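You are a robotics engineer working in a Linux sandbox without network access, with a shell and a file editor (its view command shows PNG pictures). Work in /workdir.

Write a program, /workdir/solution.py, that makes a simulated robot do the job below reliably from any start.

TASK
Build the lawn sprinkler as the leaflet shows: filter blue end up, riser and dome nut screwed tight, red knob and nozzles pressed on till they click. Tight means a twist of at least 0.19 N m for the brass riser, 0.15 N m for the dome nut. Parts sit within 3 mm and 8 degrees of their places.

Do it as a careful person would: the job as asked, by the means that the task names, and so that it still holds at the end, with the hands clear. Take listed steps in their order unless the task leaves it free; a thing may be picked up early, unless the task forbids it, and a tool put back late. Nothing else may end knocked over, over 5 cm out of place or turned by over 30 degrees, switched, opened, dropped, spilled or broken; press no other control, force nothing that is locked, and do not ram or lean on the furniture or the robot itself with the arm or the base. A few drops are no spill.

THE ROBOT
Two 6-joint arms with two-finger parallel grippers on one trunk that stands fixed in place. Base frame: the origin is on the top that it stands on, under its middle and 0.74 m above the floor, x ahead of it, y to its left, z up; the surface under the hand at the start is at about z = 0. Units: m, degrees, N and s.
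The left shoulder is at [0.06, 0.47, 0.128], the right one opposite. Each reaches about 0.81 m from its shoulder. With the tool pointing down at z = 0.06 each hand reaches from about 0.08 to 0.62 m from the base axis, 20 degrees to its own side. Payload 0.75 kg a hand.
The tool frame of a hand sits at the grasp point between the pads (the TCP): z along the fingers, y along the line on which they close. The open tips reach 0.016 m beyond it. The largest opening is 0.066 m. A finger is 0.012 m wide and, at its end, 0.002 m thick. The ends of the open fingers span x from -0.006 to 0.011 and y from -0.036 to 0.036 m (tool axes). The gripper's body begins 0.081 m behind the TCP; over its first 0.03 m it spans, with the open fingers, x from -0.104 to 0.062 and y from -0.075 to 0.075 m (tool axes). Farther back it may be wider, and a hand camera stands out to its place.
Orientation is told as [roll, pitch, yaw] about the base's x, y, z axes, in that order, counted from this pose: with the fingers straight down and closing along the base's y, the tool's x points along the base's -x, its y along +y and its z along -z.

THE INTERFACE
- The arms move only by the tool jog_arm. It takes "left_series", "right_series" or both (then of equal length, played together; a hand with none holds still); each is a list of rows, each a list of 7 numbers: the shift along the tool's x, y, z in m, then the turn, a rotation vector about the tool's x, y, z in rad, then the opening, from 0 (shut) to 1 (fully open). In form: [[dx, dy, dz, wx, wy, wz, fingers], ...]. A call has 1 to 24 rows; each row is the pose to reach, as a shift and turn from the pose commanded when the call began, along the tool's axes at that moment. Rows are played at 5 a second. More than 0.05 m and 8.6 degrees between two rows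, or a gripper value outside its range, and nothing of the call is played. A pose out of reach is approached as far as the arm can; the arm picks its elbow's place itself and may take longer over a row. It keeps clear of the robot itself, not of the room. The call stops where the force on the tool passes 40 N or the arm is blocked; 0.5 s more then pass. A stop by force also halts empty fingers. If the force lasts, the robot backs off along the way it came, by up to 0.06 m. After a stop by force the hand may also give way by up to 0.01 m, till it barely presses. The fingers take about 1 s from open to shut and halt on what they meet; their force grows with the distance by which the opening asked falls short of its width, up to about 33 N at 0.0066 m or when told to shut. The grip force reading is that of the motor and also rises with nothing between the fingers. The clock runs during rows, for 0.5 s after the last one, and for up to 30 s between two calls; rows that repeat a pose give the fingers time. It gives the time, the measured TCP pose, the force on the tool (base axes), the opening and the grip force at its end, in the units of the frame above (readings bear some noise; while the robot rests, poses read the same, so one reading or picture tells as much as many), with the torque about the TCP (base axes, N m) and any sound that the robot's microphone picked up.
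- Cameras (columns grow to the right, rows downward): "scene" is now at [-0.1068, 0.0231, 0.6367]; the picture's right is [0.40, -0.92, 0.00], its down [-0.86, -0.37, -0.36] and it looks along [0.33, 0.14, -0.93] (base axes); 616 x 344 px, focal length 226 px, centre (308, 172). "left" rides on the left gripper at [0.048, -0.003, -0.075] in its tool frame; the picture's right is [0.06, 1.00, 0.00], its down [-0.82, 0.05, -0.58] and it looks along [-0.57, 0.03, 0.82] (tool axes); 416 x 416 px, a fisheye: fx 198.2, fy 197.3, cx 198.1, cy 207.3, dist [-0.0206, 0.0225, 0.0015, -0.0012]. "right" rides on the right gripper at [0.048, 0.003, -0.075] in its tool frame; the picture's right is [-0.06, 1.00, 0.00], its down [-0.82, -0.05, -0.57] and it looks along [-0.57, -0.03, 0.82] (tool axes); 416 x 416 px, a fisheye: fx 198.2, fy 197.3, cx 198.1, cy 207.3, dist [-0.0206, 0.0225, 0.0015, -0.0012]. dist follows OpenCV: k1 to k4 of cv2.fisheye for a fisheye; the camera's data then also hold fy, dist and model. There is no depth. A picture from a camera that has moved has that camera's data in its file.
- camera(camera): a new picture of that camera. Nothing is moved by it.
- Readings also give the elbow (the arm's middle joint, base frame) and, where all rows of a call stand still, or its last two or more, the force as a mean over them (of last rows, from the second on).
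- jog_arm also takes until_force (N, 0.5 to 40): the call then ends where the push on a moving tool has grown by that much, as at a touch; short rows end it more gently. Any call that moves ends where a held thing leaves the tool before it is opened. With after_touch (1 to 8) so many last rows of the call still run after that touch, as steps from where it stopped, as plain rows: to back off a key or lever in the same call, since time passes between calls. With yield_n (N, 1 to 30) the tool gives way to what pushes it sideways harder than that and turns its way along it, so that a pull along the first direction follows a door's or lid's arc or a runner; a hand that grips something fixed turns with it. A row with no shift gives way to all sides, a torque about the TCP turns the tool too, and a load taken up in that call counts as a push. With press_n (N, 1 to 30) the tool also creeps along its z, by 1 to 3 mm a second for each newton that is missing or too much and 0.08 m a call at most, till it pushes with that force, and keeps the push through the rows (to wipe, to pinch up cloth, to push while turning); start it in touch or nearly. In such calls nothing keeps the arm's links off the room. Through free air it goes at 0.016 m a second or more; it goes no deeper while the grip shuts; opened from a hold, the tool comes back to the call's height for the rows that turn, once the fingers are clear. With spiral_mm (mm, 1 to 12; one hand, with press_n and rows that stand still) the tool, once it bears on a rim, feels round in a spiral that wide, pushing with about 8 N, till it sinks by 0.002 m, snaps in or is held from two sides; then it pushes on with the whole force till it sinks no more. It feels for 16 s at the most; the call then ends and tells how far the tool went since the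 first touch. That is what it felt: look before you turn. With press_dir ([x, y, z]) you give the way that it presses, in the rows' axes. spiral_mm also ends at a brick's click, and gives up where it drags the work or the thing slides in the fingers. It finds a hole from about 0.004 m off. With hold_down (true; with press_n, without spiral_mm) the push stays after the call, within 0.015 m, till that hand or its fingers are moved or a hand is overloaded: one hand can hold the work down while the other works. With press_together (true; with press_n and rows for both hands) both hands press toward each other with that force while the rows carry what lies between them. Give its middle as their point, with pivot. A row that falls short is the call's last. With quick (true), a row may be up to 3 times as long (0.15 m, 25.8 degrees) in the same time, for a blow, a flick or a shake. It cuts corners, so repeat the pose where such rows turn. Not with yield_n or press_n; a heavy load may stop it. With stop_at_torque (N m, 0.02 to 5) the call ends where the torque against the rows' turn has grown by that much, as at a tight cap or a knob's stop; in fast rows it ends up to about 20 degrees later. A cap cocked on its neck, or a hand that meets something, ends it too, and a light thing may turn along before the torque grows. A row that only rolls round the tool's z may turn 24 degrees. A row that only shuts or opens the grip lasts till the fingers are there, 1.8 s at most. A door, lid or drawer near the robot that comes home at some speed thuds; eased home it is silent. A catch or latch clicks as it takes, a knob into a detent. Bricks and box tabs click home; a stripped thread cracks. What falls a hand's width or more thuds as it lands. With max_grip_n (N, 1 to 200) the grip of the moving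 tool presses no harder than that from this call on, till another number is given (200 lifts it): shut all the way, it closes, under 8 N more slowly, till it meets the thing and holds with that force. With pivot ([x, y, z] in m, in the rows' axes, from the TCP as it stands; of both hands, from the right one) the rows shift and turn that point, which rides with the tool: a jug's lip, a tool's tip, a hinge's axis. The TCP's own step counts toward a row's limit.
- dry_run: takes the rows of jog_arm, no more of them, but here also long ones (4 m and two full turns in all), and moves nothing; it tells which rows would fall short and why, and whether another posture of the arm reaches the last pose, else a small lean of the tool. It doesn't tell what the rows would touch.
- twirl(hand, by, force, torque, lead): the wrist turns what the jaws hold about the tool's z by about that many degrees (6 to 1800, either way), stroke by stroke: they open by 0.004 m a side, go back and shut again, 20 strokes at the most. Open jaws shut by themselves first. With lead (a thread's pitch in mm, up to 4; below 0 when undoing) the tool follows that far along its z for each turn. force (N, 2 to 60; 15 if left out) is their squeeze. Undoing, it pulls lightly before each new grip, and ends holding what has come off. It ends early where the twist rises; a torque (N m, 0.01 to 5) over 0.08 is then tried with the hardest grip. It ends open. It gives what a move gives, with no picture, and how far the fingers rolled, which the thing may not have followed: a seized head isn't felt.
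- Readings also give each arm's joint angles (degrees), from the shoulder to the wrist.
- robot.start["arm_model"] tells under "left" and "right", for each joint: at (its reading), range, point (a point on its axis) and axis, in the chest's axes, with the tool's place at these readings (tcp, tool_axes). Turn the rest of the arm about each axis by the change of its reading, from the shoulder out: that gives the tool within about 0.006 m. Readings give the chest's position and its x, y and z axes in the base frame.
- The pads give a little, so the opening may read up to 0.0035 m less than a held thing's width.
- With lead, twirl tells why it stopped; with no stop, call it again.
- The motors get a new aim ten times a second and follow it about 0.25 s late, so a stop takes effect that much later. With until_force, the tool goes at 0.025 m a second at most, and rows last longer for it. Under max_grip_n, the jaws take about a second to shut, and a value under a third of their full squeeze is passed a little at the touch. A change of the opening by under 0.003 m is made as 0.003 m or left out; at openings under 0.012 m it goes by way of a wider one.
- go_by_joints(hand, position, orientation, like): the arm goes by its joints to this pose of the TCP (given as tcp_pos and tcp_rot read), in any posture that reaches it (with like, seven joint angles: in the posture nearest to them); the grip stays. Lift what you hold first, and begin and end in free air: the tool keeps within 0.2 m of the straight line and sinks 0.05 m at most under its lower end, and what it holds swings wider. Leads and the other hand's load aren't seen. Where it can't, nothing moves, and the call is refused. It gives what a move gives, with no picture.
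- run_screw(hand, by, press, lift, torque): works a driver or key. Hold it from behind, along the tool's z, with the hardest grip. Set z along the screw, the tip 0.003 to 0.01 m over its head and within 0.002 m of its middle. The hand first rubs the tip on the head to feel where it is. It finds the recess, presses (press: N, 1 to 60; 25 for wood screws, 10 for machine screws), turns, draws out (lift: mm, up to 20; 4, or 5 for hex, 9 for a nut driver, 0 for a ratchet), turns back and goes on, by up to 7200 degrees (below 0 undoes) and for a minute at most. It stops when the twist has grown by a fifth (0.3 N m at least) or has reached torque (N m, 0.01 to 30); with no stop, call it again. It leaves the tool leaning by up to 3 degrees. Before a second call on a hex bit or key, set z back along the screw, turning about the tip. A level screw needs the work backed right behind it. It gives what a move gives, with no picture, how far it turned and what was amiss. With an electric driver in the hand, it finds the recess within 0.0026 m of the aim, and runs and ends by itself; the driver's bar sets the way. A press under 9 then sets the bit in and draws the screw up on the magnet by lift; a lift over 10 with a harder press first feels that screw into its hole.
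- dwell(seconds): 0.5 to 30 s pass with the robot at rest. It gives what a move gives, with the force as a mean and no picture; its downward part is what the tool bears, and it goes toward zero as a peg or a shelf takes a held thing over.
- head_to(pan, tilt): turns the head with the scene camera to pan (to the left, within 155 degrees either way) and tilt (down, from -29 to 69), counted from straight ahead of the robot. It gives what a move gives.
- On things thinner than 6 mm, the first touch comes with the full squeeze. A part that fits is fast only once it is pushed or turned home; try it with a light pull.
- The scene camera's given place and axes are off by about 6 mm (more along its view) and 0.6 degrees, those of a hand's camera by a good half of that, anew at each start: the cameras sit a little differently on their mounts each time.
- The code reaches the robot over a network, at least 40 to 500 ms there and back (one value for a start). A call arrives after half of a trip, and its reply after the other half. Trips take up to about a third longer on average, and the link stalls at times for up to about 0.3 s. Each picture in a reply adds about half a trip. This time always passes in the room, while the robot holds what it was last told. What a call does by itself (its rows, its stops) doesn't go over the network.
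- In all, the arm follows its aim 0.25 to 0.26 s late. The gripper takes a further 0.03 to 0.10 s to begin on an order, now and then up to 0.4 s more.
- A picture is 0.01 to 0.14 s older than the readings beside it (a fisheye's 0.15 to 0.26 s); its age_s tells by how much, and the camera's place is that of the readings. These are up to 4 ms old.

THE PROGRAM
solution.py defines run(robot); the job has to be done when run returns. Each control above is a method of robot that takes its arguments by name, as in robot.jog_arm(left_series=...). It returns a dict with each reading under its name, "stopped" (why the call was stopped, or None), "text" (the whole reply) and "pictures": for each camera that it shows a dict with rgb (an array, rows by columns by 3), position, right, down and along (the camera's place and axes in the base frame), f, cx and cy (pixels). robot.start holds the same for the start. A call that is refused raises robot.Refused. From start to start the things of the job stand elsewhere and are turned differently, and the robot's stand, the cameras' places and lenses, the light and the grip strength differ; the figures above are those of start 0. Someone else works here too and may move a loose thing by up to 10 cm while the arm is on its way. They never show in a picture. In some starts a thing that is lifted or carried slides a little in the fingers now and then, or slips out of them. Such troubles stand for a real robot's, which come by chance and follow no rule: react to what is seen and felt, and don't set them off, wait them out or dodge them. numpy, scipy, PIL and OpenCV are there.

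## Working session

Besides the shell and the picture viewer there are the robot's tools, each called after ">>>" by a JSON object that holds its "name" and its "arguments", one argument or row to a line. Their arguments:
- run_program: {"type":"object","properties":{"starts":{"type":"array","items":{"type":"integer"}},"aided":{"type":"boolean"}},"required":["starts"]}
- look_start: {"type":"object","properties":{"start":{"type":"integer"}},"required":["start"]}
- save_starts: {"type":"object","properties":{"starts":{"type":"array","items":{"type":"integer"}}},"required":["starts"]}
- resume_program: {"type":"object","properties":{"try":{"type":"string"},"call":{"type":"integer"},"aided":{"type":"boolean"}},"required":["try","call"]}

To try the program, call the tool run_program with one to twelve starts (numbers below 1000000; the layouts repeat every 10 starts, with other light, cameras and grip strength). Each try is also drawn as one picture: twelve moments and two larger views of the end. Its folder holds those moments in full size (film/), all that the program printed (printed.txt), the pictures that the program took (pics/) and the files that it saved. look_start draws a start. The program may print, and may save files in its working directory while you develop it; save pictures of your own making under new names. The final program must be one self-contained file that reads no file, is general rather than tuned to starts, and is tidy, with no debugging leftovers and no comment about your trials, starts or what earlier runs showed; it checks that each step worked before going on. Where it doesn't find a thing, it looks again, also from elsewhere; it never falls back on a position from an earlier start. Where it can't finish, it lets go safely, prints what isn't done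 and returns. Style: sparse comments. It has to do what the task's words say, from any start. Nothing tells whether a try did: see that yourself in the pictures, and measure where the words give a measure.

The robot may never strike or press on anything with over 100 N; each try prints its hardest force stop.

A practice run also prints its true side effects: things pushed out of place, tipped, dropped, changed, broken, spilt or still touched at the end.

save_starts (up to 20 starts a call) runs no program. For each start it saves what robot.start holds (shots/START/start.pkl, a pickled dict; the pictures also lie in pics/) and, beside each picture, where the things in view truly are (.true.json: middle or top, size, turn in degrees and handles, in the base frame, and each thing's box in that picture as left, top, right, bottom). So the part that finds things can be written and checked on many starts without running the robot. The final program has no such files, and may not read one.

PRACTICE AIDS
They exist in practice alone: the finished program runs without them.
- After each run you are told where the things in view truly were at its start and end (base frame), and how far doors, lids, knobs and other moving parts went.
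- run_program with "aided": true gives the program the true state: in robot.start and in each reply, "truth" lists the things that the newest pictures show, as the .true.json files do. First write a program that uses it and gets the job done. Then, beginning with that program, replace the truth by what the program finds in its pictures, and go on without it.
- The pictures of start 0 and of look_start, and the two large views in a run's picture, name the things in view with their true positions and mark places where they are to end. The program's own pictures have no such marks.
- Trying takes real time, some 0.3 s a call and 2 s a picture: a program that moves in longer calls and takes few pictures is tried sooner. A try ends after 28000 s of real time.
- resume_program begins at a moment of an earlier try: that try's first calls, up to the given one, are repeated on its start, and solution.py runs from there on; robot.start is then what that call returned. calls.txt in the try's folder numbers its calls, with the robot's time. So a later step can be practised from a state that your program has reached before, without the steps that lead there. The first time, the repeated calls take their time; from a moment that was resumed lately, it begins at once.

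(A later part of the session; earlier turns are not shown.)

```bash
cd /workdir/dev; ls; wc -l *.py; cat final.sh; grep -n "def \|^class " hands.py job.py
```

```text
arm.py
arm0.py
bak10
base0.py
core.py
corpus.py
dbg.sh
e.py
e1.py
e10.py
e11.py
e12.py
e13.py
e14.py
e15.py
e2.py
e3.py
e4.py
e5.py
e6.py
e7.py
e8.py
e9.py
ed.py
final.sh
gauge.py
hands.py
hands_old.py
head.py
inh.py
inhlib.py
inhset.py
job.py
job_old.py
jumps.py
kin.py
lagv.py
layouts.pkl
lint.py
log0.py
main.py
mc.py
mc2.py
mk.sh
moved.py
notes.py
notes2.py
nz.py
ov.py
parts.py
plan.py
pv.py
regress.py
replay.py
resume.py
room.py
scout.py
sight.py
slips.py
span.py
state.py
sum.sh
t1.py
t2.py
tools.py
tr.py
trace.py
why.py
   225 arm.py
    29 arm0.py
    33 base0.py
   353 core.py
    20 corpus.py
    68 e.py
    12 e1.py
     7 e10.py
     7 e11.py
     7 e12.py
    60 e13.py
    22 e14.py
    23 e15.py
    23 e2.py
    26 e3.py
    41 e4.py
    38 e5.py
    38 e6.py
    15 e7.py
    47 e8.py
    23 e9.py
     5 ed.py
   120 gauge.py
   287 hands.py
   187 hands_old.py
     5 head.py
    18 inh.py
     8 inhlib.py
     9 inhset.py
   396 job.py
   198 job_old.py
     9 jumps.py
    81 kin.py
    18 lagv.py
    15 lint.py
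    55 log0.py
    27 main.py
    42 mc.py
    29 mc2.py
    18 moved.py
    20 notes.py
    15 notes2.py
    20 nz.py
    11 ov.py
   193 parts.py
    71 plan.py
    11 pv.py
    13 regress.py
    29 replay.py
    12 resume.py
   196 room.py
   186 scout.py
   162 sight.py
    15 slips.py
     1 span.py
     1 state.py
    10 t1.py
    13 t2.py
   111 tools.py
     7 tr.py
    18 trace.py
    23 why.py
  3782 total
#!/bin/bash
cd /workdir/dev
cat head.py core.py kin.py parts.py sight.py arm.py room.py gauge.py scout.py hands.py job.py main.py \
 | grep -v -E '^\s*(debug\(|show\(|snapshot\(|self\.link\.robot\.note\()' | sed 's/^def main(robot):/def run(robot):/' > ../solution.py
cd ..; python3 -c "import solution"; wc solution.py; date
hands.py:12:def strain(arm, *poses):
hands.py:20:def visit(T):
hands.py:24:def carrying(arm, pose, axes):
hands.py:31:class Handler:
hands.py:32:    def __init__(self, link, room, scout):
hands.py:37:    def price(self, arm, thing, hold, poses):
hands.py:48:    def grips(self, thing, pose, hold, route=visit, weight=1):
hands.py:59:    def all_grips(self, thing, holds=None, shift=np.zeros(3)):
hands.py:63:    def effort(self, thing, shift=np.zeros(3)):
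hands.py:66:    def easiest(self, thing, *holds):
hands.py:72:    def free_spots(self, thing):
hands.py:78:    def crowding(self, thing, poses, *ignored):
hands.py:87:    def stopovers(self, thing, fittings):
hands.py:94:        def taking(costs):
hands.py:109:    def choose(self, thing, fittings):
hands.py:125:    def fetch(self, thing, fittings):
hands.py:136:    def rakings(self, thing, rotor):
hands.py:161:    def draw_near(self, thing):
hands.py:179:    def take(self, thing, grip):
hands.py:213:    def check_grip(self, arm, corners=0.0):
hands.py:217:    def pick(self, thing, grip):
hands.py:223:    def measure_load(self, arm, view):
hands.py:240:    def let_go(self, arm):
hands.py:246:    def withdraw(self, arm):
hands.py:254:    def put_away(self, arm):
hands.py:267:    def set_down(self, arm, pose, axes):
job.py:22:class Job:
job.py:23:    def __init__(self, link, room, scout):
job.py:28:    def base(self, step):
job.py:31:    def built(self):
job.py:34:    def seat(self, step):
job.py:37:    def approach(self, step, T):
job.py:42:    def better_place(self):
job.py:59:    def assembly(self, view):
job.py:68:    def sight_rotor(self, view):
job.py:74:        def merit(T):
job.py:84:    def sight_seat(self, step, view):
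job.py:103:    def fittings(self, step, thing):
job.py:106:    def present(self, step, thing):
job.py:116:    def lower(self, step, arm, axes, trial):
job.py:140:    def lay(self, step, arm, seat):
job.py:142:        def height():
job.py:152:    def drive_home(self, arm, going):
job.py:163:    def press(self, step, arm, seat):
job.py:166:    def slip_on(self, step, arm, seat):
job.py:170:        def outward():
job.py:173:        def gone():
job.py:176:        def going(force):
job.py:196:    def sweep(self, arm, spare=SPARE):
job.py:203:    def screw(self, step, arm, seat):
job.py:231:    def tighten(self, step, arm):
job.py:246:    def inspect(self, step, thing):
job.py:263:    def put_on(self, step, thing):
job.py:284:    def fit_part(self, step, thing):
job.py:294:    def recover(self, thing, step):
job.py:309:    def persist(self, action, thing, step=None, attempts=4):
job.py:323:    def place_foot(self):
job.py:341:    def bring_out(self, thing):
job.py:353:    def spin_rotor(self, step, nozzle):
job.py:373:    def prepare(self):
job.py:379:    def do(self, step):
job.py:388:    def leave(self):
```

```bash
cd /workdir/dev; cat hands.py
```

```text
# ---------------------------------------------------------------- picking up and setting down

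BACK, LIFT, SPARE = frame(-0.045 * Z), 0.035 * Z, 0.015
HEADINGS = np.arange(0, 360, 30.0)
ASKEW = 14  # degrees that the hand can make up for
STOPOVER = 2.5  # what setting a thing down on the way costs, in the units of `strain`
Grip = namedtuple('Grip', 'cost arm hold pitch azimuth')


def strain(arm, *poses):
    """How awkward it is for an arm to go through tool poses; infinite where it can't."""
    Q = arm.chain.ik(np.stack(poses))
    free, lean = leeway(Q).min(0), np.degrees(np.arccos(np.clip(-poses[0][..., 2, 2], -1, 1)))
    cost = 5 / (np.maximum(free, 0) + 2) + (lean / 45) ** 2 + (Q[0, ..., 3] / 100) ** 2
    return np.where((free > 2.5) & (lean < 68) & (np.abs(Q - Q[0]).max((0, -1)) < 35), cost, np.inf)


def visit(T):
    return T, T @ BACK, shifted(T, LIFT)


def carrying(arm, pose, axes):
    """The tool pose, turned nearly like `axes`, that puts the held thing's axis where `pose` has it."""
    axis, point = axes @ arm.grasp[:3, 2], arm.held.hold.height * Z
    R = turn(np.cross(axis, pose[:3, 2]), min(angle(axis, pose[:3, 2]), ASKEW)) @ axes
    return frame(apply(pose, point) - R @ apply(arm.grasp, point), R)


class Handler:
    def __init__(self, link, room, scout):
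        self.link, self.room, self.scout, self.doubt, self.tried = link, room, scout, 0.0, []
        known = [t.middle[:2] for t in room.things] + [arm.chain.shoulder[:2] for arm in room.arms]
        self.table = ConvexHull(known).equations

    def price(self, arm, thing, hold, poses):
        """Strain and crowding for each of many ways, given as the tool poses that they go through."""
        cost = strain(arm, *poses)
        ok = np.isfinite(cost)
        if ok.any():
            room = np.min([self.room.clearance(arm, arm.chain.ik(T[ok]), hold.width + SPARE, thing)
                           for T in poses[:2]], 0)
            tightness = 0.004 / np.clip(room, 0.003, 0.015) + np.maximum(3 - room / MM, 0)
            cost[ok] += np.where(room > -0.003, tightness, np.inf)
        return cost + hold.risk + self.doubt * self.room.random.uniform(size=cost.shape)

    def grips(self, thing, pose, hold, route=visit, weight=1):
        """The best grip on a thing at `pose` for each arm and pitch."""
        pitch, azimuth = np.meshgrid(hold.pitches, hold.azimuths, indexing='ij')
        found = {}
        for arm in self.room.arms:
            costs = self.price(arm, thing, hold, route(pose @ hold.tool(pitch, azimuth)))
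            for p, row in zip(hold.pitches, costs):
                if np.isfinite(row.min()):
                    found[arm, p] = Grip(weight * row.min(), arm, hold, p, hold.azimuths[row.argmin()])
        return found

    def all_grips(self, thing, holds=None, shift=np.zeros(3)):
        return [grip for hold in holds or thing.kind.holds
                for grip in self.grips(thing, shifted(thing.pose, shift), hold).values()]

    def effort(self, thing, shift=np.zeros(3)):
        return min([grip.cost for grip in self.all_grips(thing, shift=shift)] + [np.inf])

    def easiest(self, thing, *holds):
        grips = self.all_grips(thing, holds)
        if not grips:
            raise Trouble(f'no grip on the {thing.kind.name} was found')
        return min(grips, key=lambda grip: grip.cost)

    def free_spots(self, thing):
        line = np.arange(-0.6, 0.7, 0.035)
        spots = np.stack(np.meshgrid(line, line, [0.0]), -1).reshape(-1, 3)
        spots = spots[(spots[:, :2] @ self.table[:, :2].T + self.table[:, 2]).max(1) < -0.02]
        return spots[self.room.distance(spots, [thing]) > 0.025]

    def crowding(self, thing, poses, *ignored):
        """What it costs to leave a thing in each of many poses."""
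        bulk = thing.kind.bulk
        P = (poses[..., None, :3, :3] @ bulk[:, :3, None])[..., 0] + poses[..., None, :3, 3]
        room = (self.room.distance(P * [1, 1, 0], [thing, *ignored]) - bulk[:, 3]).min(-1)
        cramp = sum(np.maximum(0.28 - np.linalg.norm(poses[..., :2, 3] - arm.chain.shoulder[:2], axis=-1), 0)
                    for arm in self.room.arms)
        return np.where(room > 0.012, 0.02 / np.clip(room, 0.012, 0.04) - 0.5 + 15 * cramp, np.inf)

    def stopovers(self, thing, fittings):
        """Poses on the table; for each arm and pitch, the whole cost of getting the thing fitted by way of each."""
        kind = thing.kind
        places = frame(self.free_spots(thing)[:, None], about('z', HEADINGS))
        poses = np.stack([places @ rest for rest in kind.stops[:1 if thing.upright else None]])
        stop = self.crowding(thing, poses) + STOPOVER

        def taking(costs):
            return np.concatenate([np.repeat(costs[:1].min(-1, keepdims=True), len(HEADINGS), -1), costs[1:]])

        onward = np.full(poses.shape[:3], np.inf)
        for grip in sorted(fittings.values(), key=lambda grip: grip.cost)[:5]:
            T = places @ kind.final.tool(grip.pitch, kind.final.azimuths[0])
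            cost = self.price(grip.arm, thing, kind.final, visit(T[None]))
            onward[:1] = np.minimum(onward[:1], taking(cost) + grip.cost)
        costs = {(hold, arm, pitch): self.price(arm, thing, hold, visit(poses @ hold.level(pitch)))
                 for hold in kind.holds for arm in self.room.arms for pitch in hold.pitches}
        for _ in range(2):
            for cost in costs.values():
                onward = np.minimum(onward, taking(cost) + (cost + stop + onward).min(initial=np.inf))
        return poses.reshape(-1, 4, 4), {key: (cost + stop + onward).ravel() for key, cost in costs.items()}

    def choose(self, thing, fittings):
        """The next grip on a thing; with a pose and tool axes if it is to be set down first."""
        picks = self.grips(thing, thing.pose, thing.kind.final) if thing.upright else {}
        ways = [(picks[k].cost + fittings[k].cost, picks[k], None, None) for k in picks.keys() & fittings.keys()]
        if min([way[0] for way in ways] + [np.inf]) > min(grip.cost for grip in fittings.values()) + STOPOVER + 1.5:
            poses, costs = self.stopovers(thing, fittings)
            far = np.linalg.norm(poses[:, :3, 3] - thing.middle, axis=1)
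            for grip in self.all_grips(thing):
                cost = grip.cost + costs[grip.hold, grip.arm, grip.pitch] + far
                if np.isfinite(cost).any():
                    pose = poses[cost.argmin()]
                    ways.append((cost.min(), grip, pose, (pose @ grip.hold.level(grip.pitch))[:3, :3]))
        if not ways:
            raise Trouble(f'no grip on the {thing.kind.name} was found')
        return min(ways, key=lambda way: way[0])[1:]

    def fetch(self, thing, fittings):
        """Gets a thing into a hand in one of the grips in which it can be fitted, and returns that grip."""
        for _ in range(5):
            self.draw_near(thing)
            grip, pose, axes = self.choose(thing, fittings)
            self.pick(thing, grip)
            if pose is None:
                return fittings[grip.arm, grip.pitch]
            self.set_down(grip.arm, pose, axes)
        raise Trouble(f'the {thing.kind.name} was not brought within reach')

    def rakings(self, thing, rotor):
        """Ways to sweep a thing into reach with a spoke of the rotor: the grip, and the tool's first and last pose."""
        hold, posts = ROTOR.holds[0], thing.posts()
        pitch, azimuth = np.meshgrid(hold.pitches, hold.azimuths, indexing='ij')
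        tools = hold.tool(pitch, azimuth)
        picks = {arm: self.price(arm, rotor, hold, visit(rotor.pose @ tools)) for arm in self.room.arms}
        for way, length in product(np.arange(0, 360, 7.5), (0.05, 0.07, 0.09, 0.11)):
            stroke = length * heading(way)
            after = (self.effort(thing, stroke) + self.crowding(thing, shifted(thing.pose, stroke)[None])[0]
                     + 10 * length)
            behind = (((thing.middle - posts[:, :3]) @ heading(way)) + posts[:, 2]).max() + 0.0035
            if after == np.inf:
                continue
            for side, spoke, reach in product((80, -80, 95, -95), (0, 120, 240), (0.05, 0.061)):
                hub = thing.middle * [1, 1, 0] - reach * heading(way + side) - behind * heading(way) + 0.002 * Z
                ends = frame([hub - 0.008 * heading(way), hub + stroke], turn(Z, way + side + spoke))
                first, last = ends[:, None, None] @ tools
                poses = first, last, shifted(first, LIFT), shifted(last, LIFT)
                risk = after + 100 * reach + abs(side) / 10 + self.crowding(rotor, ends, thing).sum()
                for arm, pick in picks.items() if risk < np.inf else ():
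                    cost = pick + self.price(arm, rotor, hold, poses) + risk
                    k = np.unravel_index(cost.argmin(), cost.shape)
                    if cost[k] < np.inf:
                        yield Grip(cost[k], arm, hold, pitch[k], azimuth[k]), first[k], last[k]

    def draw_near(self, thing):
        """Rakes in a thing that no hand can get at, as long as the rotor is still loose."""
        rotor = next(t for t in self.room.things if t.kind is ROTOR)
        if thing is rotor or thing.base or rotor.base or self.effort(thing) < np.inf:
            return
        for grip, first, last in sorted(self.rakings(thing, rotor), key=lambda way: way[0].cost)[:1]:
            debug('rake', (last - first)[:2, 3] / MM)
            arm, thing.handled = grip.arm, True
            self.pick(rotor, grip)
            self.room.go(arm, arm.chain.ik(shifted(first, LIFT)))
            arm.glide(shifted(first, 0.009 * Z), 0.008)
            arm.close_in(first, grip.hold.pinch)
            arm.glide(last, 0.003)
            thing.pose = shifted(thing.pose, (last - first)[:3, 3])
            arm.glide(shifted(last, LIFT), 0.008)
            self.put_away(arm)
            self.scout.locate(thing)

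    def take(self, thing, grip):
        """Shuts a hand on a thing."""
        arm, hold, tool = grip.arm, grip.hold, grip.hold.tool(grip.pitch, grip.azimuth)
        debug('take', thing.kind.name, arm.hand[0], int(grip.pitch), round(grip.cost, 1))
        self.tried.append(thing)
        self.room.hand_over(arm)
        arm.opening = (hold.width + SPARE) / JAW
        self.room.go(arm, arm.chain.ik(thing.pose @ tool @ BACK))
        planned = thing.pose @ tool
        if not self.scout.refresh(thing, arm.look()):
            raise Trouble(f'the {thing.kind.name} is not where it was')
        T = thing.pose @ tool
        if np.linalg.norm(difference(T, planned) / np.repeat([0.006, 0.15], 3)) > 1:
            if self.price(arm, thing, hold, visit(T[None]))[0] == np.inf:
                raise Trouble(f'the {thing.kind.name} has moved')
            arm.glide(T @ BACK)
        arm.glide(T @ frame(-0.018 * Z))
        self.link.robot.note(tag='pregrasp', kind=thing.kind.name, pose=thing.pose)
        if not self.scout.refresh(thing, arm.look()):
            arm.glide(T @ BACK)
            raise Trouble(f'the {thing.kind.name} is not where it was')
        T = thing.pose @ tool
        arm.glide(T @ frame(-0.005 * Z))
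        left = arm.close_in(T, hold.pinch, T[:3, 2], 4.5 * MM)
        if left > 2.5 * MM:
            arm.glide(T @ BACK)
            raise Trouble(f'the fingers met something beside the {thing.kind.name}')
        if left > 0.4 * MM:
            arm.push(0)
        arm.grasp = shifted(inv(tool), (apply(inv(arm.pose) @ T, hold.pinch) - hold.pinch) * [1, 0, 1])
        arm.grip(0, max_grip_n=thing.kind.squeeze)
        arm.load, arm.held = thing, grip
        self.check_grip(arm)

    def check_grip(self, arm, corners=0.0):
        if not -7 * MM < arm.gap - arm.held.hold.width < 3 * MM + corners:
            raise Trouble(f'the {arm.load.kind.name} is not in the fingers')

    def pick(self, thing, grip):
        self.take(thing, grip)
        thing.base, thing.handled = None, True
        grip.arm.glide(shifted(grip.arm.pose, LIFT), 0.008)
        self.check_grip(grip.arm)

    def measure_load(self, arm, view):
        """Finds how the held thing sits in the fingers."""
        self.check_grip(arm)
        thing, tool = arm.load, arm.pose
        view, pivot = self.scout.singling_out([thing], view), arm.held.hold.height * Z
        across, along, tilt = thing.kind.slip
        measure = partial(fit, [view], thing.kind.close_up, tool @ arm.grasp, axes=tool[:3, :3], pivot=pivot)
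        found = measure((across, 0.4, along, 0.7, tilt, 3), reaches=(9, 6, 3, 2, 2))
        near = measure((1, 0.4, 0.8, 0.7, 1.5, 3), reaches=(4, 3, 2, 2))
        self.link.robot.note(tag='inhand', kind=thing.kind.name, was=arm.grasp, wide=inv(tool) @ found.pose, near=inv(tool) @ near.pose, quality=(found.quality, near.quality), count=found.count, tool=tool)
        slip = difference(found.pose @ frame(pivot), near.pose @ frame(pivot)) / np.repeat([0.002, 0.08], 3)
        if np.linalg.norm(slip) < 1 or near.quality > found.quality - 0.055:
            found = near
        if found.quality < 0.3:
            raise Trouble(f'the {thing.kind.name} is not seen in the fingers')
        arm.grasp = inv(tool) @ found.pose

    def let_go(self, arm):
        thing, arm.load = arm.load, None
        if not thing.fitted:
            self.room.move(thing, arm.pose @ arm.grasp)
        arm.grip(max(arm.gap, arm.held.hold.width) + SPARE - 0.003)

    def withdraw(self, arm):
        """Gets a hand out of close quarters, letting go of what it should not carry off."""
        if arm.load and (arm.load.base or arm.load.kind is FOOT or arm.empty):
            self.let_go(arm)
        if arm.pose[2, 3] < 0.21:
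            with suppress(Trouble):
                arm.glide(shifted(arm.pose, LIFT) if arm.load else arm.pose @ BACK, 0.008)

    def put_away(self, arm):
        """Sets down what a hand holds, somewhere near."""
        thing, grip = arm.load, arm.held
        thing.pose = arm.pose @ arm.grasp
        places = frame(self.free_spots(thing)[:, None], about('z', HEADINGS)).reshape(-1, 4, 4)
        poses = np.vstack([places @ rest for rest in thing.kind.stops])
        tools = poses @ grip.hold.level(grip.pitch)
        cost = (self.price(arm, thing, grip.hold, visit(tools)) + self.crowding(thing, poses)
                + 3 * np.linalg.norm(poses[:, :3, 3] - thing.middle, axis=1) - poses[:, 2, 2])
        if cost.min() == np.inf:
            raise Trouble(f'there is no place for the {thing.kind.name}')
        self.set_down(arm, poses[cost.argmin()], tools[cost.argmin(), :3, :3])

    def set_down(self, arm, pose, axes):
        thing = arm.load
        debug('set', (pose[:2, 3] * 100).round(), 'up' * bool(pose[2, 2] > 0.9))
        self.room.go(arm, arm.chain.ik(shifted(carrying(arm, pose, axes), LIFT)))
        with suppress(Trouble):
            self.measure_load(arm, arm.look())
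        if arm.empty:
            raise Trouble(f'the {thing.kind.name} has slipped out')
        T = carrying(arm, pose, axes)
        balls, radii = body(arm, arm.chain.ik(T), arm.gap, False)
        T = shifted(T, max(0, (radii - balls[0, :, 2]).max()) * Z)
        with suppress(Halt):
            arm.glide(shifted(T, 0.009 * Z))
        with suppress(Halt):
            arm.close_in(shifted(T, -2 * MM * Z), arm.held.hold.pinch, patience=3.5 * MM)
        self.let_go(arm)
        R = align(thing.pose[:3, 2], pose[:3, 2]) @ thing.pose[:3, :3] if thing.upright else pose[:3, :3]
        thing.pose = frame(pose[:3, 3] + (thing.pose[:3, 3] - pose[:3, 3]) * [1, 1, 0], R)
        if thing.upright:
            thing.kind = thing.kind.proper
        arm.glide(arm.pose @ BACK, 0.008)
```

```bash
cd /workdir/dev; cat job.py main.py kin.py
```

```text
# ---------------------------------------------------------------- the job

# Heights are in mm in the frame of a part's base: of its `seat`, of the `mouth` that it has to find and of where it has
# surely `entered`. What lies within `span` of the mouth shows where that is.
# A screwed part draws itself down by `travel`, and is turned till the twist reads `torque`.
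Step = namedtuple('Step', 'kind base seat mouth entered span finish travel torque', defaults=(0, 0))
STEPS = [Step(KNOB, FOOT, STEM + 36 * Z, 44, 40, 12, 'press'),
         Step(FILTER, FOOT, 22 * Z, 45.5, 38, 14, 'lay'),
         Step(RISER, FOOT, 34 * Z, 45.5, 42.5, 18, 'screw', 5.3, 0.36),
         Step(BUSH, RISER, 60 * Z, 113, 98, 25, 'lay'),
         Step(ROTOR, RISER, 68 * Z, 113, 98, 25, 'lay'),
         Step(BUSH, ROTOR, 28 * Z, 45, 35, 30, 'lay'),
         Step(NUT, RISER, 105.5 * Z, 113, 117, 12, 'screw', 7, 0.29)] + [
    Step(NOZZLE, ROTOR, barb + 23.8 * Z, 31.6, None, 16, 'slip_on') for barb in BARBS]
FOOT_RIM = np.array([85 * heading(a) for a in range(0, 360, 15)] + box((100, 127), (-12, 12), (0,))) * MM
LEAD = 1.35 * MM
TRIALS = np.array([(0, 0, 0), (0, 0, 0), (0, 1, 0), (0, -1, 0), (1.2, 0, 0), (-1.2, 0, 0)]) * MM


class Job:
    def __init__(self, link, room, scout):
        self.link, self.room, self.scout = link, room, scout
        self.hands, self.foot = Handler(link, room, scout), room.things[0]
        self.dragged = np.zeros(3)

    def base(self, step):
        return next(t for t in self.room.things if t.kind is step.base)

    def built(self):
        return [t for t in self.room.things if t is self.foot or t.fitted]

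    def seat(self, step):
        return frame(apply(self.base(step).pose, step.seat * MM))

    def approach(self, step, T):
        """Tool poses: at the seat, over it, and a little aside, where the camera sees past the held part."""
        over = shifted(T, (step.mouth - step.seat[2] + (20 if step.kind is RISER else 10)) * MM * Z)
        return T, over, shifted(over, 0.002 * Z - unit(T[..., :3, 0] * [1, 1, 0]) * (step.kind.final.width / 2 + 0.011))

    def better_place(self):
        """A place near its first one where the foot should stand for the screwed parts to be within reach."""
        home = self.foot.pose[:3, 3] - self.dragged
        ways = np.array([self.dragged]
                        + [r * heading(a) for r in (0.015, 0.03, 0.04, 0.07, 0.1) for a in range(0, 360, 20)])
        places, far = home + ways, np.linalg.norm(ways, axis=1)
        rim = places[:, None] + apply(frame(R=self.foot.pose[:3, :3]), FOOT_RIM)
        cost = 10 * far + 10 * (far > 0.047)
        cost[1:] += np.where(self.room.distance(rim[1:], self.built()).min(1) > 0.008, 0.4, np.inf)
        near = places[:, None, None] + 0.005 * heading(np.arange(0, 360, 90)).T[:, None]
        for step, height in ((STEPS[2], 34), (STEPS[6], 138)):
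            hold = step.kind.final
            poses = self.approach(step, frame(near + height * MM * Z) @ hold.tool(0.0, HEADINGS))
            prices = np.min([self.hands.price(arm, self.foot, hold, poses).min(2) for arm in self.room.arms], 0)
            cost += np.minimum(prices, 6).mean(1) + 20 * (np.isinf(prices).sum(1) > 2)
        return places[cost.argmin()] if cost.argmin() else None

    def assembly(self, view):
        """The picture, and the solids of the foot and of what it carries, in the foot's frame."""
        things, solids = self.built(), []
        for thing in things:
            for solid in map(copy, thing.kind.solids):
                solid.T = inv(self.foot.pose) @ thing.pose @ solid.T
                solids.append(solid)
        return self.scout.singling_out(things, view), solids

    def sight_rotor(self, view):
        """Notes how far the rotor has spun."""
        rotor = self.base(STEPS[-1])
        things = [rotor] + [t for t in self.room.things if t.base is rotor and t.kind is NOZZLE and t.fitted]
        view = self.scout.singling_out(things, view)

        def merit(T):
            return sum(showing(view, t.kind.solids[t is rotor:], T @ t.pose, t.kind.colours[0]) for t in things)

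        spins = [rotor.pose @ frame(R=turn(Z, a)) @ inv(rotor.pose) for a in sorted(range(-180, 180, 4), key=abs)]
        merits = np.array([merit(T) for T in spins])
        pose = spins[np.argmax(merits > merits.max() - 0.1)] @ rotor.pose
        found = fit([view], ROTOR.solids, pose, (1, 1, 0.7, 0.3, 0.3, 5))
        self.link.robot.note(tag='foot', kind='rotor', quality=found.quality, count=found.count, pose=found.pose, was=rotor.pose)
        self.room.move(rotor, frame(rotor.pose[:3, 3], turn(Z, bearing(found.pose[:3, 0]))))

    def sight_seat(self, step, view):
        """Brings the sprinkler's pose up to date, and returns that of a seat as a close picture shows it."""
        found = fit([self.scout.singling_out([self.foot], view)], FOOT.solids, self.foot.pose,
                    (6, 6, 0.7, 0.3, 0.3, 10), reaches=(12, 8, 5, 3, 2))
        self.link.robot.note(tag='foot', quality=found.quality, count=found.count, pose=found.pose, was=self.foot.pose)
        if found.quality < 0.5:
            raise Trouble('the foot is not where it was')
        self.room.move(self.foot, place_of([*found.pose[:2, 3], bearing(found.pose[:3, 0])]))
        if self.base(STEPS[-1]).fitted:
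            self.sight_rotor(view)
        view, solids = self.assembly(view)
        mouth = apply(inv(self.foot.pose) @ self.base(step).pose, np.r_[step.seat[:2], step.mouth] * MM)
        pose = fit([view], solids, self.foot.pose, (2, 2, 0.7, 0.5, 0.5, 2), reaches=(3, 2, 2)).pose
        found = fit([view], solids, pose, (1.5, 1.5, 0.5, 0.1, 0.1, 0.1), pivot=mouth, reaches=(4, 3, 2, 2),
                    span=step.span * MM)
        self.link.robot.note(tag='mark', quality=found.quality, count=found.count, pose=found.pose @ frame(mouth), was=self.foot.pose @ frame(mouth), kind=step.kind.name, whole=pose @ frame(mouth))
        pose = found.pose if found.quality > 0.5 and found.count > 12 else pose
        return frame(apply(pose, mouth) - (step.mouth - step.seat[2]) * MM * Z)

    def fittings(self, step, thing):
        return self.hands.grips(thing, self.seat(step), step.kind.final, partial(self.approach, step), 4)

    def present(self, step, thing):
        """Holds a part beside its seat. Returns the arm and the tool's axes for fitting it."""
        fittings = self.fittings(step, thing)
        if not fittings:
            raise Trouble(f'no hand can fit the {step.kind.name}')
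        grip = self.hands.fetch(thing, fittings)
        arm, axes = grip.arm, grip_axes(grip.azimuth, grip.pitch)
        self.room.go(arm, arm.chain.ik(self.approach(step, carrying(arm, self.seat(step), axes))[2]), 0.015)
        return arm, axes

    def lower(self, step, arm, axes, trial):
        """Sights the seat, brings the part down on it, off by `trial` outward and sideways, and returns that place."""
        view = arm.look()
        self.hands.measure_load(arm, view)
        if angle(axes @ arm.grasp[:3, 2], Z) > ASKEW:
            raise Trouble(f'the {step.kind.name} sits askew in the fingers')
        seat, tip = self.sight_seat(step, view), arm.grasp[:3, 3]
        outward = self.base(step).pose[:3, :3] @ turn(Z, bearing(step.seat))
        seat = shifted(seat, outward @ (trial - 2.6 * MM * X * (step.kind is NOZZLE)))
        T = frame(seat[:3, 3] - axes @ tip, axes) if step.finish == 'screw' else carrying(arm, seat, axes)
        gate = shifted(self.approach(step, T)[1], -0.007 * Z)
        for _ in range(3):
            arm.glide(shifted(gate, 0.013 * Z), 0.008)
            arm.close_in(gate, tip, patience=0.008)
            if np.linalg.norm((arm.end - seat[:3, 3])[:2]) < 0.7 * MM:
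                break
        debug('gate', ((arm.end - seat[:3, 3]) / MM).round(1)[:2])
        self.hands.check_grip(arm)
        left = arm.close_in(T, tip)
        debug('left', ((arm.end - seat[:3, 3]) / MM).round(1))
        if step.finish == 'screw' and left < 1.5 * MM:
            raise Trouble(f'the {step.kind.name} met no thread')
        return seat[:3, 3]

    def lay(self, step, arm, seat):
        """Feels for the hole if the part is caught on the rim. Like each step's `finish`, tells whether it went on."""
        def height():
            return (arm.end - seat)[2] / MM + step.seat[2]

        if height() > min(step.entered, step.mouth - 3):
            arm.feel(8)
            debug('felt', ((arm.end - seat) / MM).round(1))
        arm.push(0)
        self.hands.check_grip(arm)
        return height() < step.entered

    def drive_home(self, arm, going):
        """Pushes harder and harder till the part clicks, as long as `going` holds for the force."""
        for force in (9, 13, 17, 21, 25, 30):
            if not self.link.clicks:
                arm.push(force)
                debug(force, round(arm.end[2] / MM, 1), self.link.clicks)
                if not going(force):
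                    break
        arm.push(0)
        return self.link.clicks > 0

    def press(self, step, arm, seat):
        return self.lay(step, arm, seat) and self.drive_home(arm, lambda force: True)

    def slip_on(self, step, arm, seat):
        """Slides a nozzle outward over its barb till it catches, and presses it on.

        The rotor rocks and spins freely, so a barb that is met squarely is knocked aside."""
        def outward():
            return (arm.end - self.foot.pose[:3, 3]) * [1, 1, 0]

        def gone():
            return np.array([np.linalg.norm(outward()), -arm.end[2]]) / MM - start

        def going(force):
            out, down = gone()
            return abs(out - trail[-1]) < 2.5 and (force - 7) / 5 < down < 12

        start = 0
        arm.push(5)
        start, trail = gone(), [0, 0]
        for _ in range(22):
            arm.nudge((unit(outward()) - np.clip(-0.6 * gone()[1], 0.1, 0.6) * Z) * MM)
            trail.append(gone()[0])
            debug(f'{gone()[0]:.1f},{gone()[1]:.1f}')
            if trail[-1] > 7.5:
                break
            if trail[-1] > 1.8 and trail[-1] - trail[-3] < 0.35:
                if self.drive_home(arm, going) or gone()[1] > 3:
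                    break
                arm.push(5)
                trail += [0, 0]
        return self.link.clicks > 0

    def sweep(self, arm, spare=SPARE):
        """How far the hand is free to roll back and on."""
        rolls = np.arange(-330, 331, 5.0)
        Q = arm.q + rolls[:, None] * arm.chain.sense * np.eye(6)[5]
        barred = rolls[(np.abs(Q[:, 5]) > 158) | (self.room.clearance(arm, Q, arm.gap + spare, arm.load) < 0.002)]
        return min(0, barred[barred < 0].max(initial=-330) + 5), max(0, barred[barred > 0].min(initial=330) - 5)

    def screw(self, step, arm, seat):
        """Turning off the axis also raises the twist, so a part counts as tight only when a second grip finds it so."""
        if not self.lay(step, arm, seat):
            return False
        hold, arm.load.base = step.kind.final, self.base(step)
        end, tight = np.r_[arm.end[:2], seat[2] + step.travel * MM], 0
        for stroke in range(24):
            force, start = 4 if stroke % 8 > 1 else 8, arm.read[5]
            arm.push(force)
            try:
                arm.roll(self.sweep(arm)[1], 8, stop_at_torque=0.12)
                tight = 0
            except Halt:
                tight += self.tighten(step, arm)
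            if tight == 2:
                return True
            self.hands.check_grip(arm, 3 * MM)
            end[2] = max(seat[2], end[2] - LEAD * abs(arm.read[5] - start) / 360)
            debug('r', int(abs(arm.read[5] - start)), round((arm.end - seat)[2] / MM, 1))
            arm.push(0)
            arm.grip(hold.width + 2 * SPARE - 0.004)
            arm.roll(-60 * (-self.sweep(arm, 0.003)[0] // 60), 16, 2)
            arm.centre(end + hold.height * Z, hold.pinch, (1, 1, 1))
            arm.grip(0)
            arm.grasp = inv(hold.tool(0.0, hold.azimuths[0]))
            self.hands.check_grip(arm, 3 * MM)
        raise Trouble(f'the {step.kind.name} does not get tight')

    def tighten(self, step, arm):
        """Turns on by a few degrees at a time, holding the foot down. Tells whether the part is tight.

        It is also once the fingers keep slipping at a twist well over the one asked for."""
        arm.push(15)
        twists = [0.0] * 8
        while len(twists) < 33 and self.sweep(arm)[1] >= 5:
            arm.roll(np.clip(12 * (step.torque - arm.torque), 1, 4), 4, 3)
            debug(f'{arm.read[5]:.0f}:{arm.torque:.2f}')
            twists.append(arm.torque)
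            if arm.torque > step.torque or min(twists[-8:]) > 0.75 * step.torque:
                arm.push(0)
                return True
        return False

    def inspect(self, step, thing):
        """Looks from the side how far over its seat a part sits; infinite if it is not there."""
        view = self.scout.peer(apply(self.seat(step), step.kind.middle), steepness=0.6)
        seat = frame(self.sight_seat(step, view)[:3, 3], turn(Z, bearing(thing.pose[:3, 0])))
        view, best, rise = self.scout.singling_out([thing], view), 0.25, np.inf
        for height in np.arange(0, step.mouth - step.seat[2] + 4, 4) * MM:
            found = fit([view], step.kind.solids, shifted(seat, height * Z), (0.7, 0.7, 3, 1, 1, 10),
                        reaches=(4, 3, 2, 2))
            merit = found.quality * showing(view, step.kind.solids, found.pose, step.kind.colours[0])
            self.link.robot.note(tag='mark', quality=found.quality, count=found.count, pose=found.pose, was=seat, kind='confirm ' + step.kind.name, shown=merit)
            if merit > best:
                best, rise = merit + 0.1, (found.pose - seat)[2, 3]
                thing.pose = frame(self.seat(step)[:3, 3] + rise * Z, turn(Z, bearing(found.pose[:3, 0])))
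        thing.base = self.base(step) if rise < np.inf else None
        debug('rise', round(rise / MM, 1), round(best - 0.1, 2))
        return rise

    def put_on(self, step, thing):
        """Works a part home, and returns the arm that still holds it."""
        finish = getattr(self, step.finish)
        if thing.part_of(self.foot):
            grip = self.hands.easiest(thing, step.kind.final)
            self.hands.take(thing, grip)
            self.link.clicks = 0
            if finish(step, grip.arm, np.r_[thing.pose[:2, 3], self.seat(step)[2, 3]]):
                return grip.arm
            thing.base = None
        else:
            arm, axes = self.present(step, thing)
            for trial in TRIALS:
                self.link.clicks = 0
                if finish(step, arm, self.lower(step, arm, axes, trial)):
                    thing.base = self.base(step)
                    return arm
                for T in self.approach(step, carrying(arm, self.seat(step), axes))[1:]:
                    arm.glide(T, 0.008)
        raise Trouble(f'the {step.kind.name} does not go on')

    def fit_part(self, step, thing):
        if step.kind is NOZZLE and not thing.base:
            self.spin_rotor(step, thing)
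        arm = self.put_on(step, thing)
        self.hands.withdraw(arm)
        show(arm, step.kind.name.split()[-1], 'foot')
        if step.finish in ('lay', 'screw') and self.inspect(step, thing) > 3.5 * MM:
            raise Trouble(f'the {step.kind.name} is not home')
        thing.pose, thing.fitted = frame(self.seat(step)[:3, 3], turn(Z, bearing(thing.pose[:3, 0]))), True

    def recover(self, thing, step):
        """Frees the hands and finds out afresh where the sprinkler and a part are."""
        for arm in self.room.arms:
            self.hands.withdraw(arm)
        self.scout.locate(self.foot)
        for arm in self.room.arms:
            if arm.load:
                self.hands.put_away(arm)
        for other in self.room.things[1:]:
            if other in self.hands.tried and other is not thing and not other.fitted:
                self.scout.locate(other)
        near = step and np.linalg.norm(thing.middle[:2] - self.seat(step)[:2, 3]) < 0.025
        if thing is not self.foot and not (near and self.inspect(step, thing) < np.inf):
            self.scout.locate(thing)

    def persist(self, action, thing, step=None, attempts=4):
        """Tries an action till it works, and tells whether it did."""
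        for attempt in range(attempts):
            self.hands.doubt = 0.4 * max(0, attempt - 1)
            try:
                if attempt:
                    self.recover(thing, step)
                self.hands.tried.clear()
                action()
                return True
            except (Trouble, ValueError) as trouble:
                print(trouble)
        return False

    def place_foot(self):
        for _ in range(3):
            place = self.better_place()
            if place is None:
                return
            debug('drag', (place - self.foot.pose[:3, 3])[:2] / MM, self.dragged[:2] / MM)
            grip = self.hands.easiest(self.foot, FOOT.final)
            self.hands.take(self.foot, grip)
            start = self.foot.pose[:3, 3]
            try:
                grip.arm.glide(shifted(grip.arm.pose, place - start), 0.005)
                grip.arm.centre(place, grip.arm.grasp[:3, 3])
                grip.arm.push(0)
            finally:
                self.hands.withdraw(grip.arm)
                self.scout.locate(self.foot)
                self.dragged = self.dragged + self.foot.pose[:3, 3] - start

    def bring_out(self, thing):
        """Moves a part that would be hemmed in or out of reach by the time that its turn comes."""
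        self.hands.draw_near(thing)
        with self.room.as_if_built():
            hemmed = self.hands.effort(thing)
        if hemmed < self.hands.effort(thing) + 1.5:
            return
        grip = self.hands.easiest(thing)
        self.hands.pick(thing, grip)
        with self.room.as_if_built():
            self.hands.put_away(grip.arm)

    def spin_rotor(self, step, nozzle):
        """Turns the rotor by its hub as long as a barb is hard to get at."""
        rotor, spins = self.base(step), np.arange(-180, 180, 30)
        for _ in range(4):
            pose, costs = rotor.pose, 4.0 * (spins != 0) + np.abs(spins) / 90
            for k, spin in enumerate(spins):
                self.room.move(rotor, pose @ frame(R=turn(Z, -spin)))
                costs[k] += min([grip.cost for grip in self.fittings(step, nozzle).values()] + [99])
            self.room.move(rotor, pose)
            debug('spin', np.round(costs).astype(int))
            if not spins[costs.argmin()]:
                return
            grip = self.hands.easiest(rotor, HUB)
            self.hands.take(rotor, grip)
            spin = np.clip(spins[costs.argmin()], *self.sweep(grip.arm))
            grip.arm.roll(spin, 5, 3)
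            self.room.move(rotor, rotor.pose @ frame(R=turn(Z, -spin)))
            self.hands.withdraw(grip.arm)
            self.sight_seat(step, grip.arm.look())

    def prepare(self):
        self.persist(self.place_foot, self.foot)
        for thing in self.room.things:
            if thing.kind in (NUT, NOZZLE):
                self.persist(partial(self.bring_out, thing), thing)

    def do(self, step):
        if step.base is FOOT:
            self.persist(self.place_foot, self.foot)
        loose = [t for t in self.room.things if t.kind.proper is step.kind and not t.fitted]
        thing = min(loose, key=self.hands.effort)
        self.persist(partial(self.fit_part, step, thing), thing, step, 8)
        print(f'the {step.kind.name} is in place' if thing.fitted else f'the {step.kind.name} could not be fitted')
        return thing.fitted

    def leave(self):
        """Sets down what is still held and takes the hands away."""
        for arm in self.room.arms:
            with suppress(Trouble):
                self.hands.withdraw(arm)
                if arm.load:
                    self.hands.put_away(arm)
            with suppress(Trouble):
                self.room.park(arm)


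def surveyed(scout):
    for _ in range(3):
        try:
            scout.survey()
            return True
        except (Trouble, ValueError) as trouble:
            print(trouble)
    return False


def main(robot):
    link = Link(robot)
    room = Room([Arm(link, hand) for hand in ('left', 'right')])
    scout, left = Scout(link, room), list(STEPS)
    if surveyed(scout):
        snapshot(robot, room, 'surveyed')
        job = Job(link, room, scout)
        try:
            job.prepare()
            while left and job.do(left[0]):
                snapshot(robot, room, f'step{len(STEPS) - len(left)}')
                left.pop(0)
        finally:
            job.leave()
    print('not fitted: ' + ', '.join(step.kind.name for step in left) if left else 'the sprinkler is built')


# ---------------------------------------------------------------- the arm's kinematics

LIMITS = np.array([[-62, 74], [-98, 66], [24, 168], [-124, 124], [16, 119], [-166, 166]], float)
LINKS = np.array([[0, 0, 0], [0, 0, 0], [0.05955, 0, 0.3], [0, 0, 0.2], [0, 0, 0.1], [0, 0, 0.105]])
TOOL = 0.0948


def about(axis, degrees):
    a = np.radians(degrees)
    i, j, k = {'x': (1, 2, 0), 'y': (2, 0, 1), 'z': (0, 1, 2)}[axis]
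    R = np.zeros(np.shape(a) + (3, 3))
    R[..., i, i] = R[..., j, j] = np.cos(a)
    R[..., j, i], R[..., i, j], R[..., k, k] = np.sin(a), -np.sin(a), 1
    return R


class Chain:
    def __init__(self, shoulder, sense):
        self.shoulder, self.sense = np.array(shoulder, float), sense

    def links(self, q):
        """Origins and axes of the six links, for one posture or for many."""
        q = np.asarray(q, float)
        p, R, points, axes = self.shoulder + np.zeros(q.shape[:-1] + (3,)), np.eye(3), [], []
        for j, kind in enumerate('zyyzyz'):
            p = p + R @ LINKS[j]
            R = R @ about(kind, q[..., j] * (1 if kind == 'y' else self.sense))
            points.append(p)
            axes.append(R)
        return points, axes

    def joints(self, q):
        """Points and axes of the six joints, and the tool's pose."""
        points, R = self.links(q)
        axes = [r[:, 1] if kind == 'y' else r[:, 2] * self.sense for r, kind in zip(R, 'zyyzyz')]
        return np.array(points), np.array(axes), frame(points[5] + R[5][:, 2] * TOOL, R[5])

    def fk(self, q):
        points, R = self.links(q)
        return frame(points[5] + R[5][..., 2] * TOOL, R[5])

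    def jacobian(self, q, point=None):
        points, axes, T = self.joints(q)
        return np.vstack([np.cross(axes, (T[:3, 3] if point is None else point) - points).T, axes.T])

    def ik(self, T):
        """Joint angles for one pose or for many; not a number where it is out of reach."""
        w = T[..., :3, 3] - T[..., :3, 2] * (TOOL + LINKS[5, 2]) - self.shoulder
        upper, fore = np.linalg.norm(LINKS[2]), LINKS[3, 2] + LINKS[4, 2]
        kink = np.arctan2(LINKS[2, 0], LINKS[2, 2])
        c = ((w * w).sum(-1) - upper ** 2 - fore ** 2) / (2 * upper * fore)
        bend, swing = np.arccos(np.clip(c, -1, 1)), np.arctan2(w[..., 1], w[..., 0])
        lift = (np.arctan2(np.hypot(w[..., 0], w[..., 1]), w[..., 2])
                - np.arctan2(fore * np.sin(bend), upper + fore * c) - kink)
        forearm = about('z', np.degrees(swing)) @ about('y', np.degrees(lift + bend + kink))
        W = np.swapaxes(forearm, -1, -2) @ T[..., :3, :3]
        q = np.stack([swing * self.sense, lift, bend + kink, np.arctan2(W[..., 1, 2], W[..., 0, 2]) * self.sense,
                      np.arccos(np.clip(W[..., 2, 2], -1, 1)),
                      np.arctan2(W[..., 2, 1], -W[..., 2, 0]) * self.sense], -1)
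        return np.where(np.abs(c)[..., None] < 1, np.degrees(q), np.nan)


def leeway(q):
    """Degrees left to the nearest joint limit."""
    return np.nan_to_num(np.minimum(q - LIMITS[:, 0], LIMITS[:, 1] - q).min(-1), nan=-99)


def read_pose(reading, hand):
    return frame(reading[hand + '_tcp_pos'],
                 Rot.from_euler('xyz', reading[hand + '_tcp_rot'], degrees=True).as_matrix() @ DOWN)


def read_joints(reading, hand):
    return np.delete(np.array(reading[hand + '_joint angles'], float), 2)


def grip_axes(azimuth, pitch=0.0):
    """Tool axes: the camera looks toward `azimuth`, and `pitch` swings the fingers that way."""
    return about('z', azimuth) @ about('y', -pitch) @ DOWN
```

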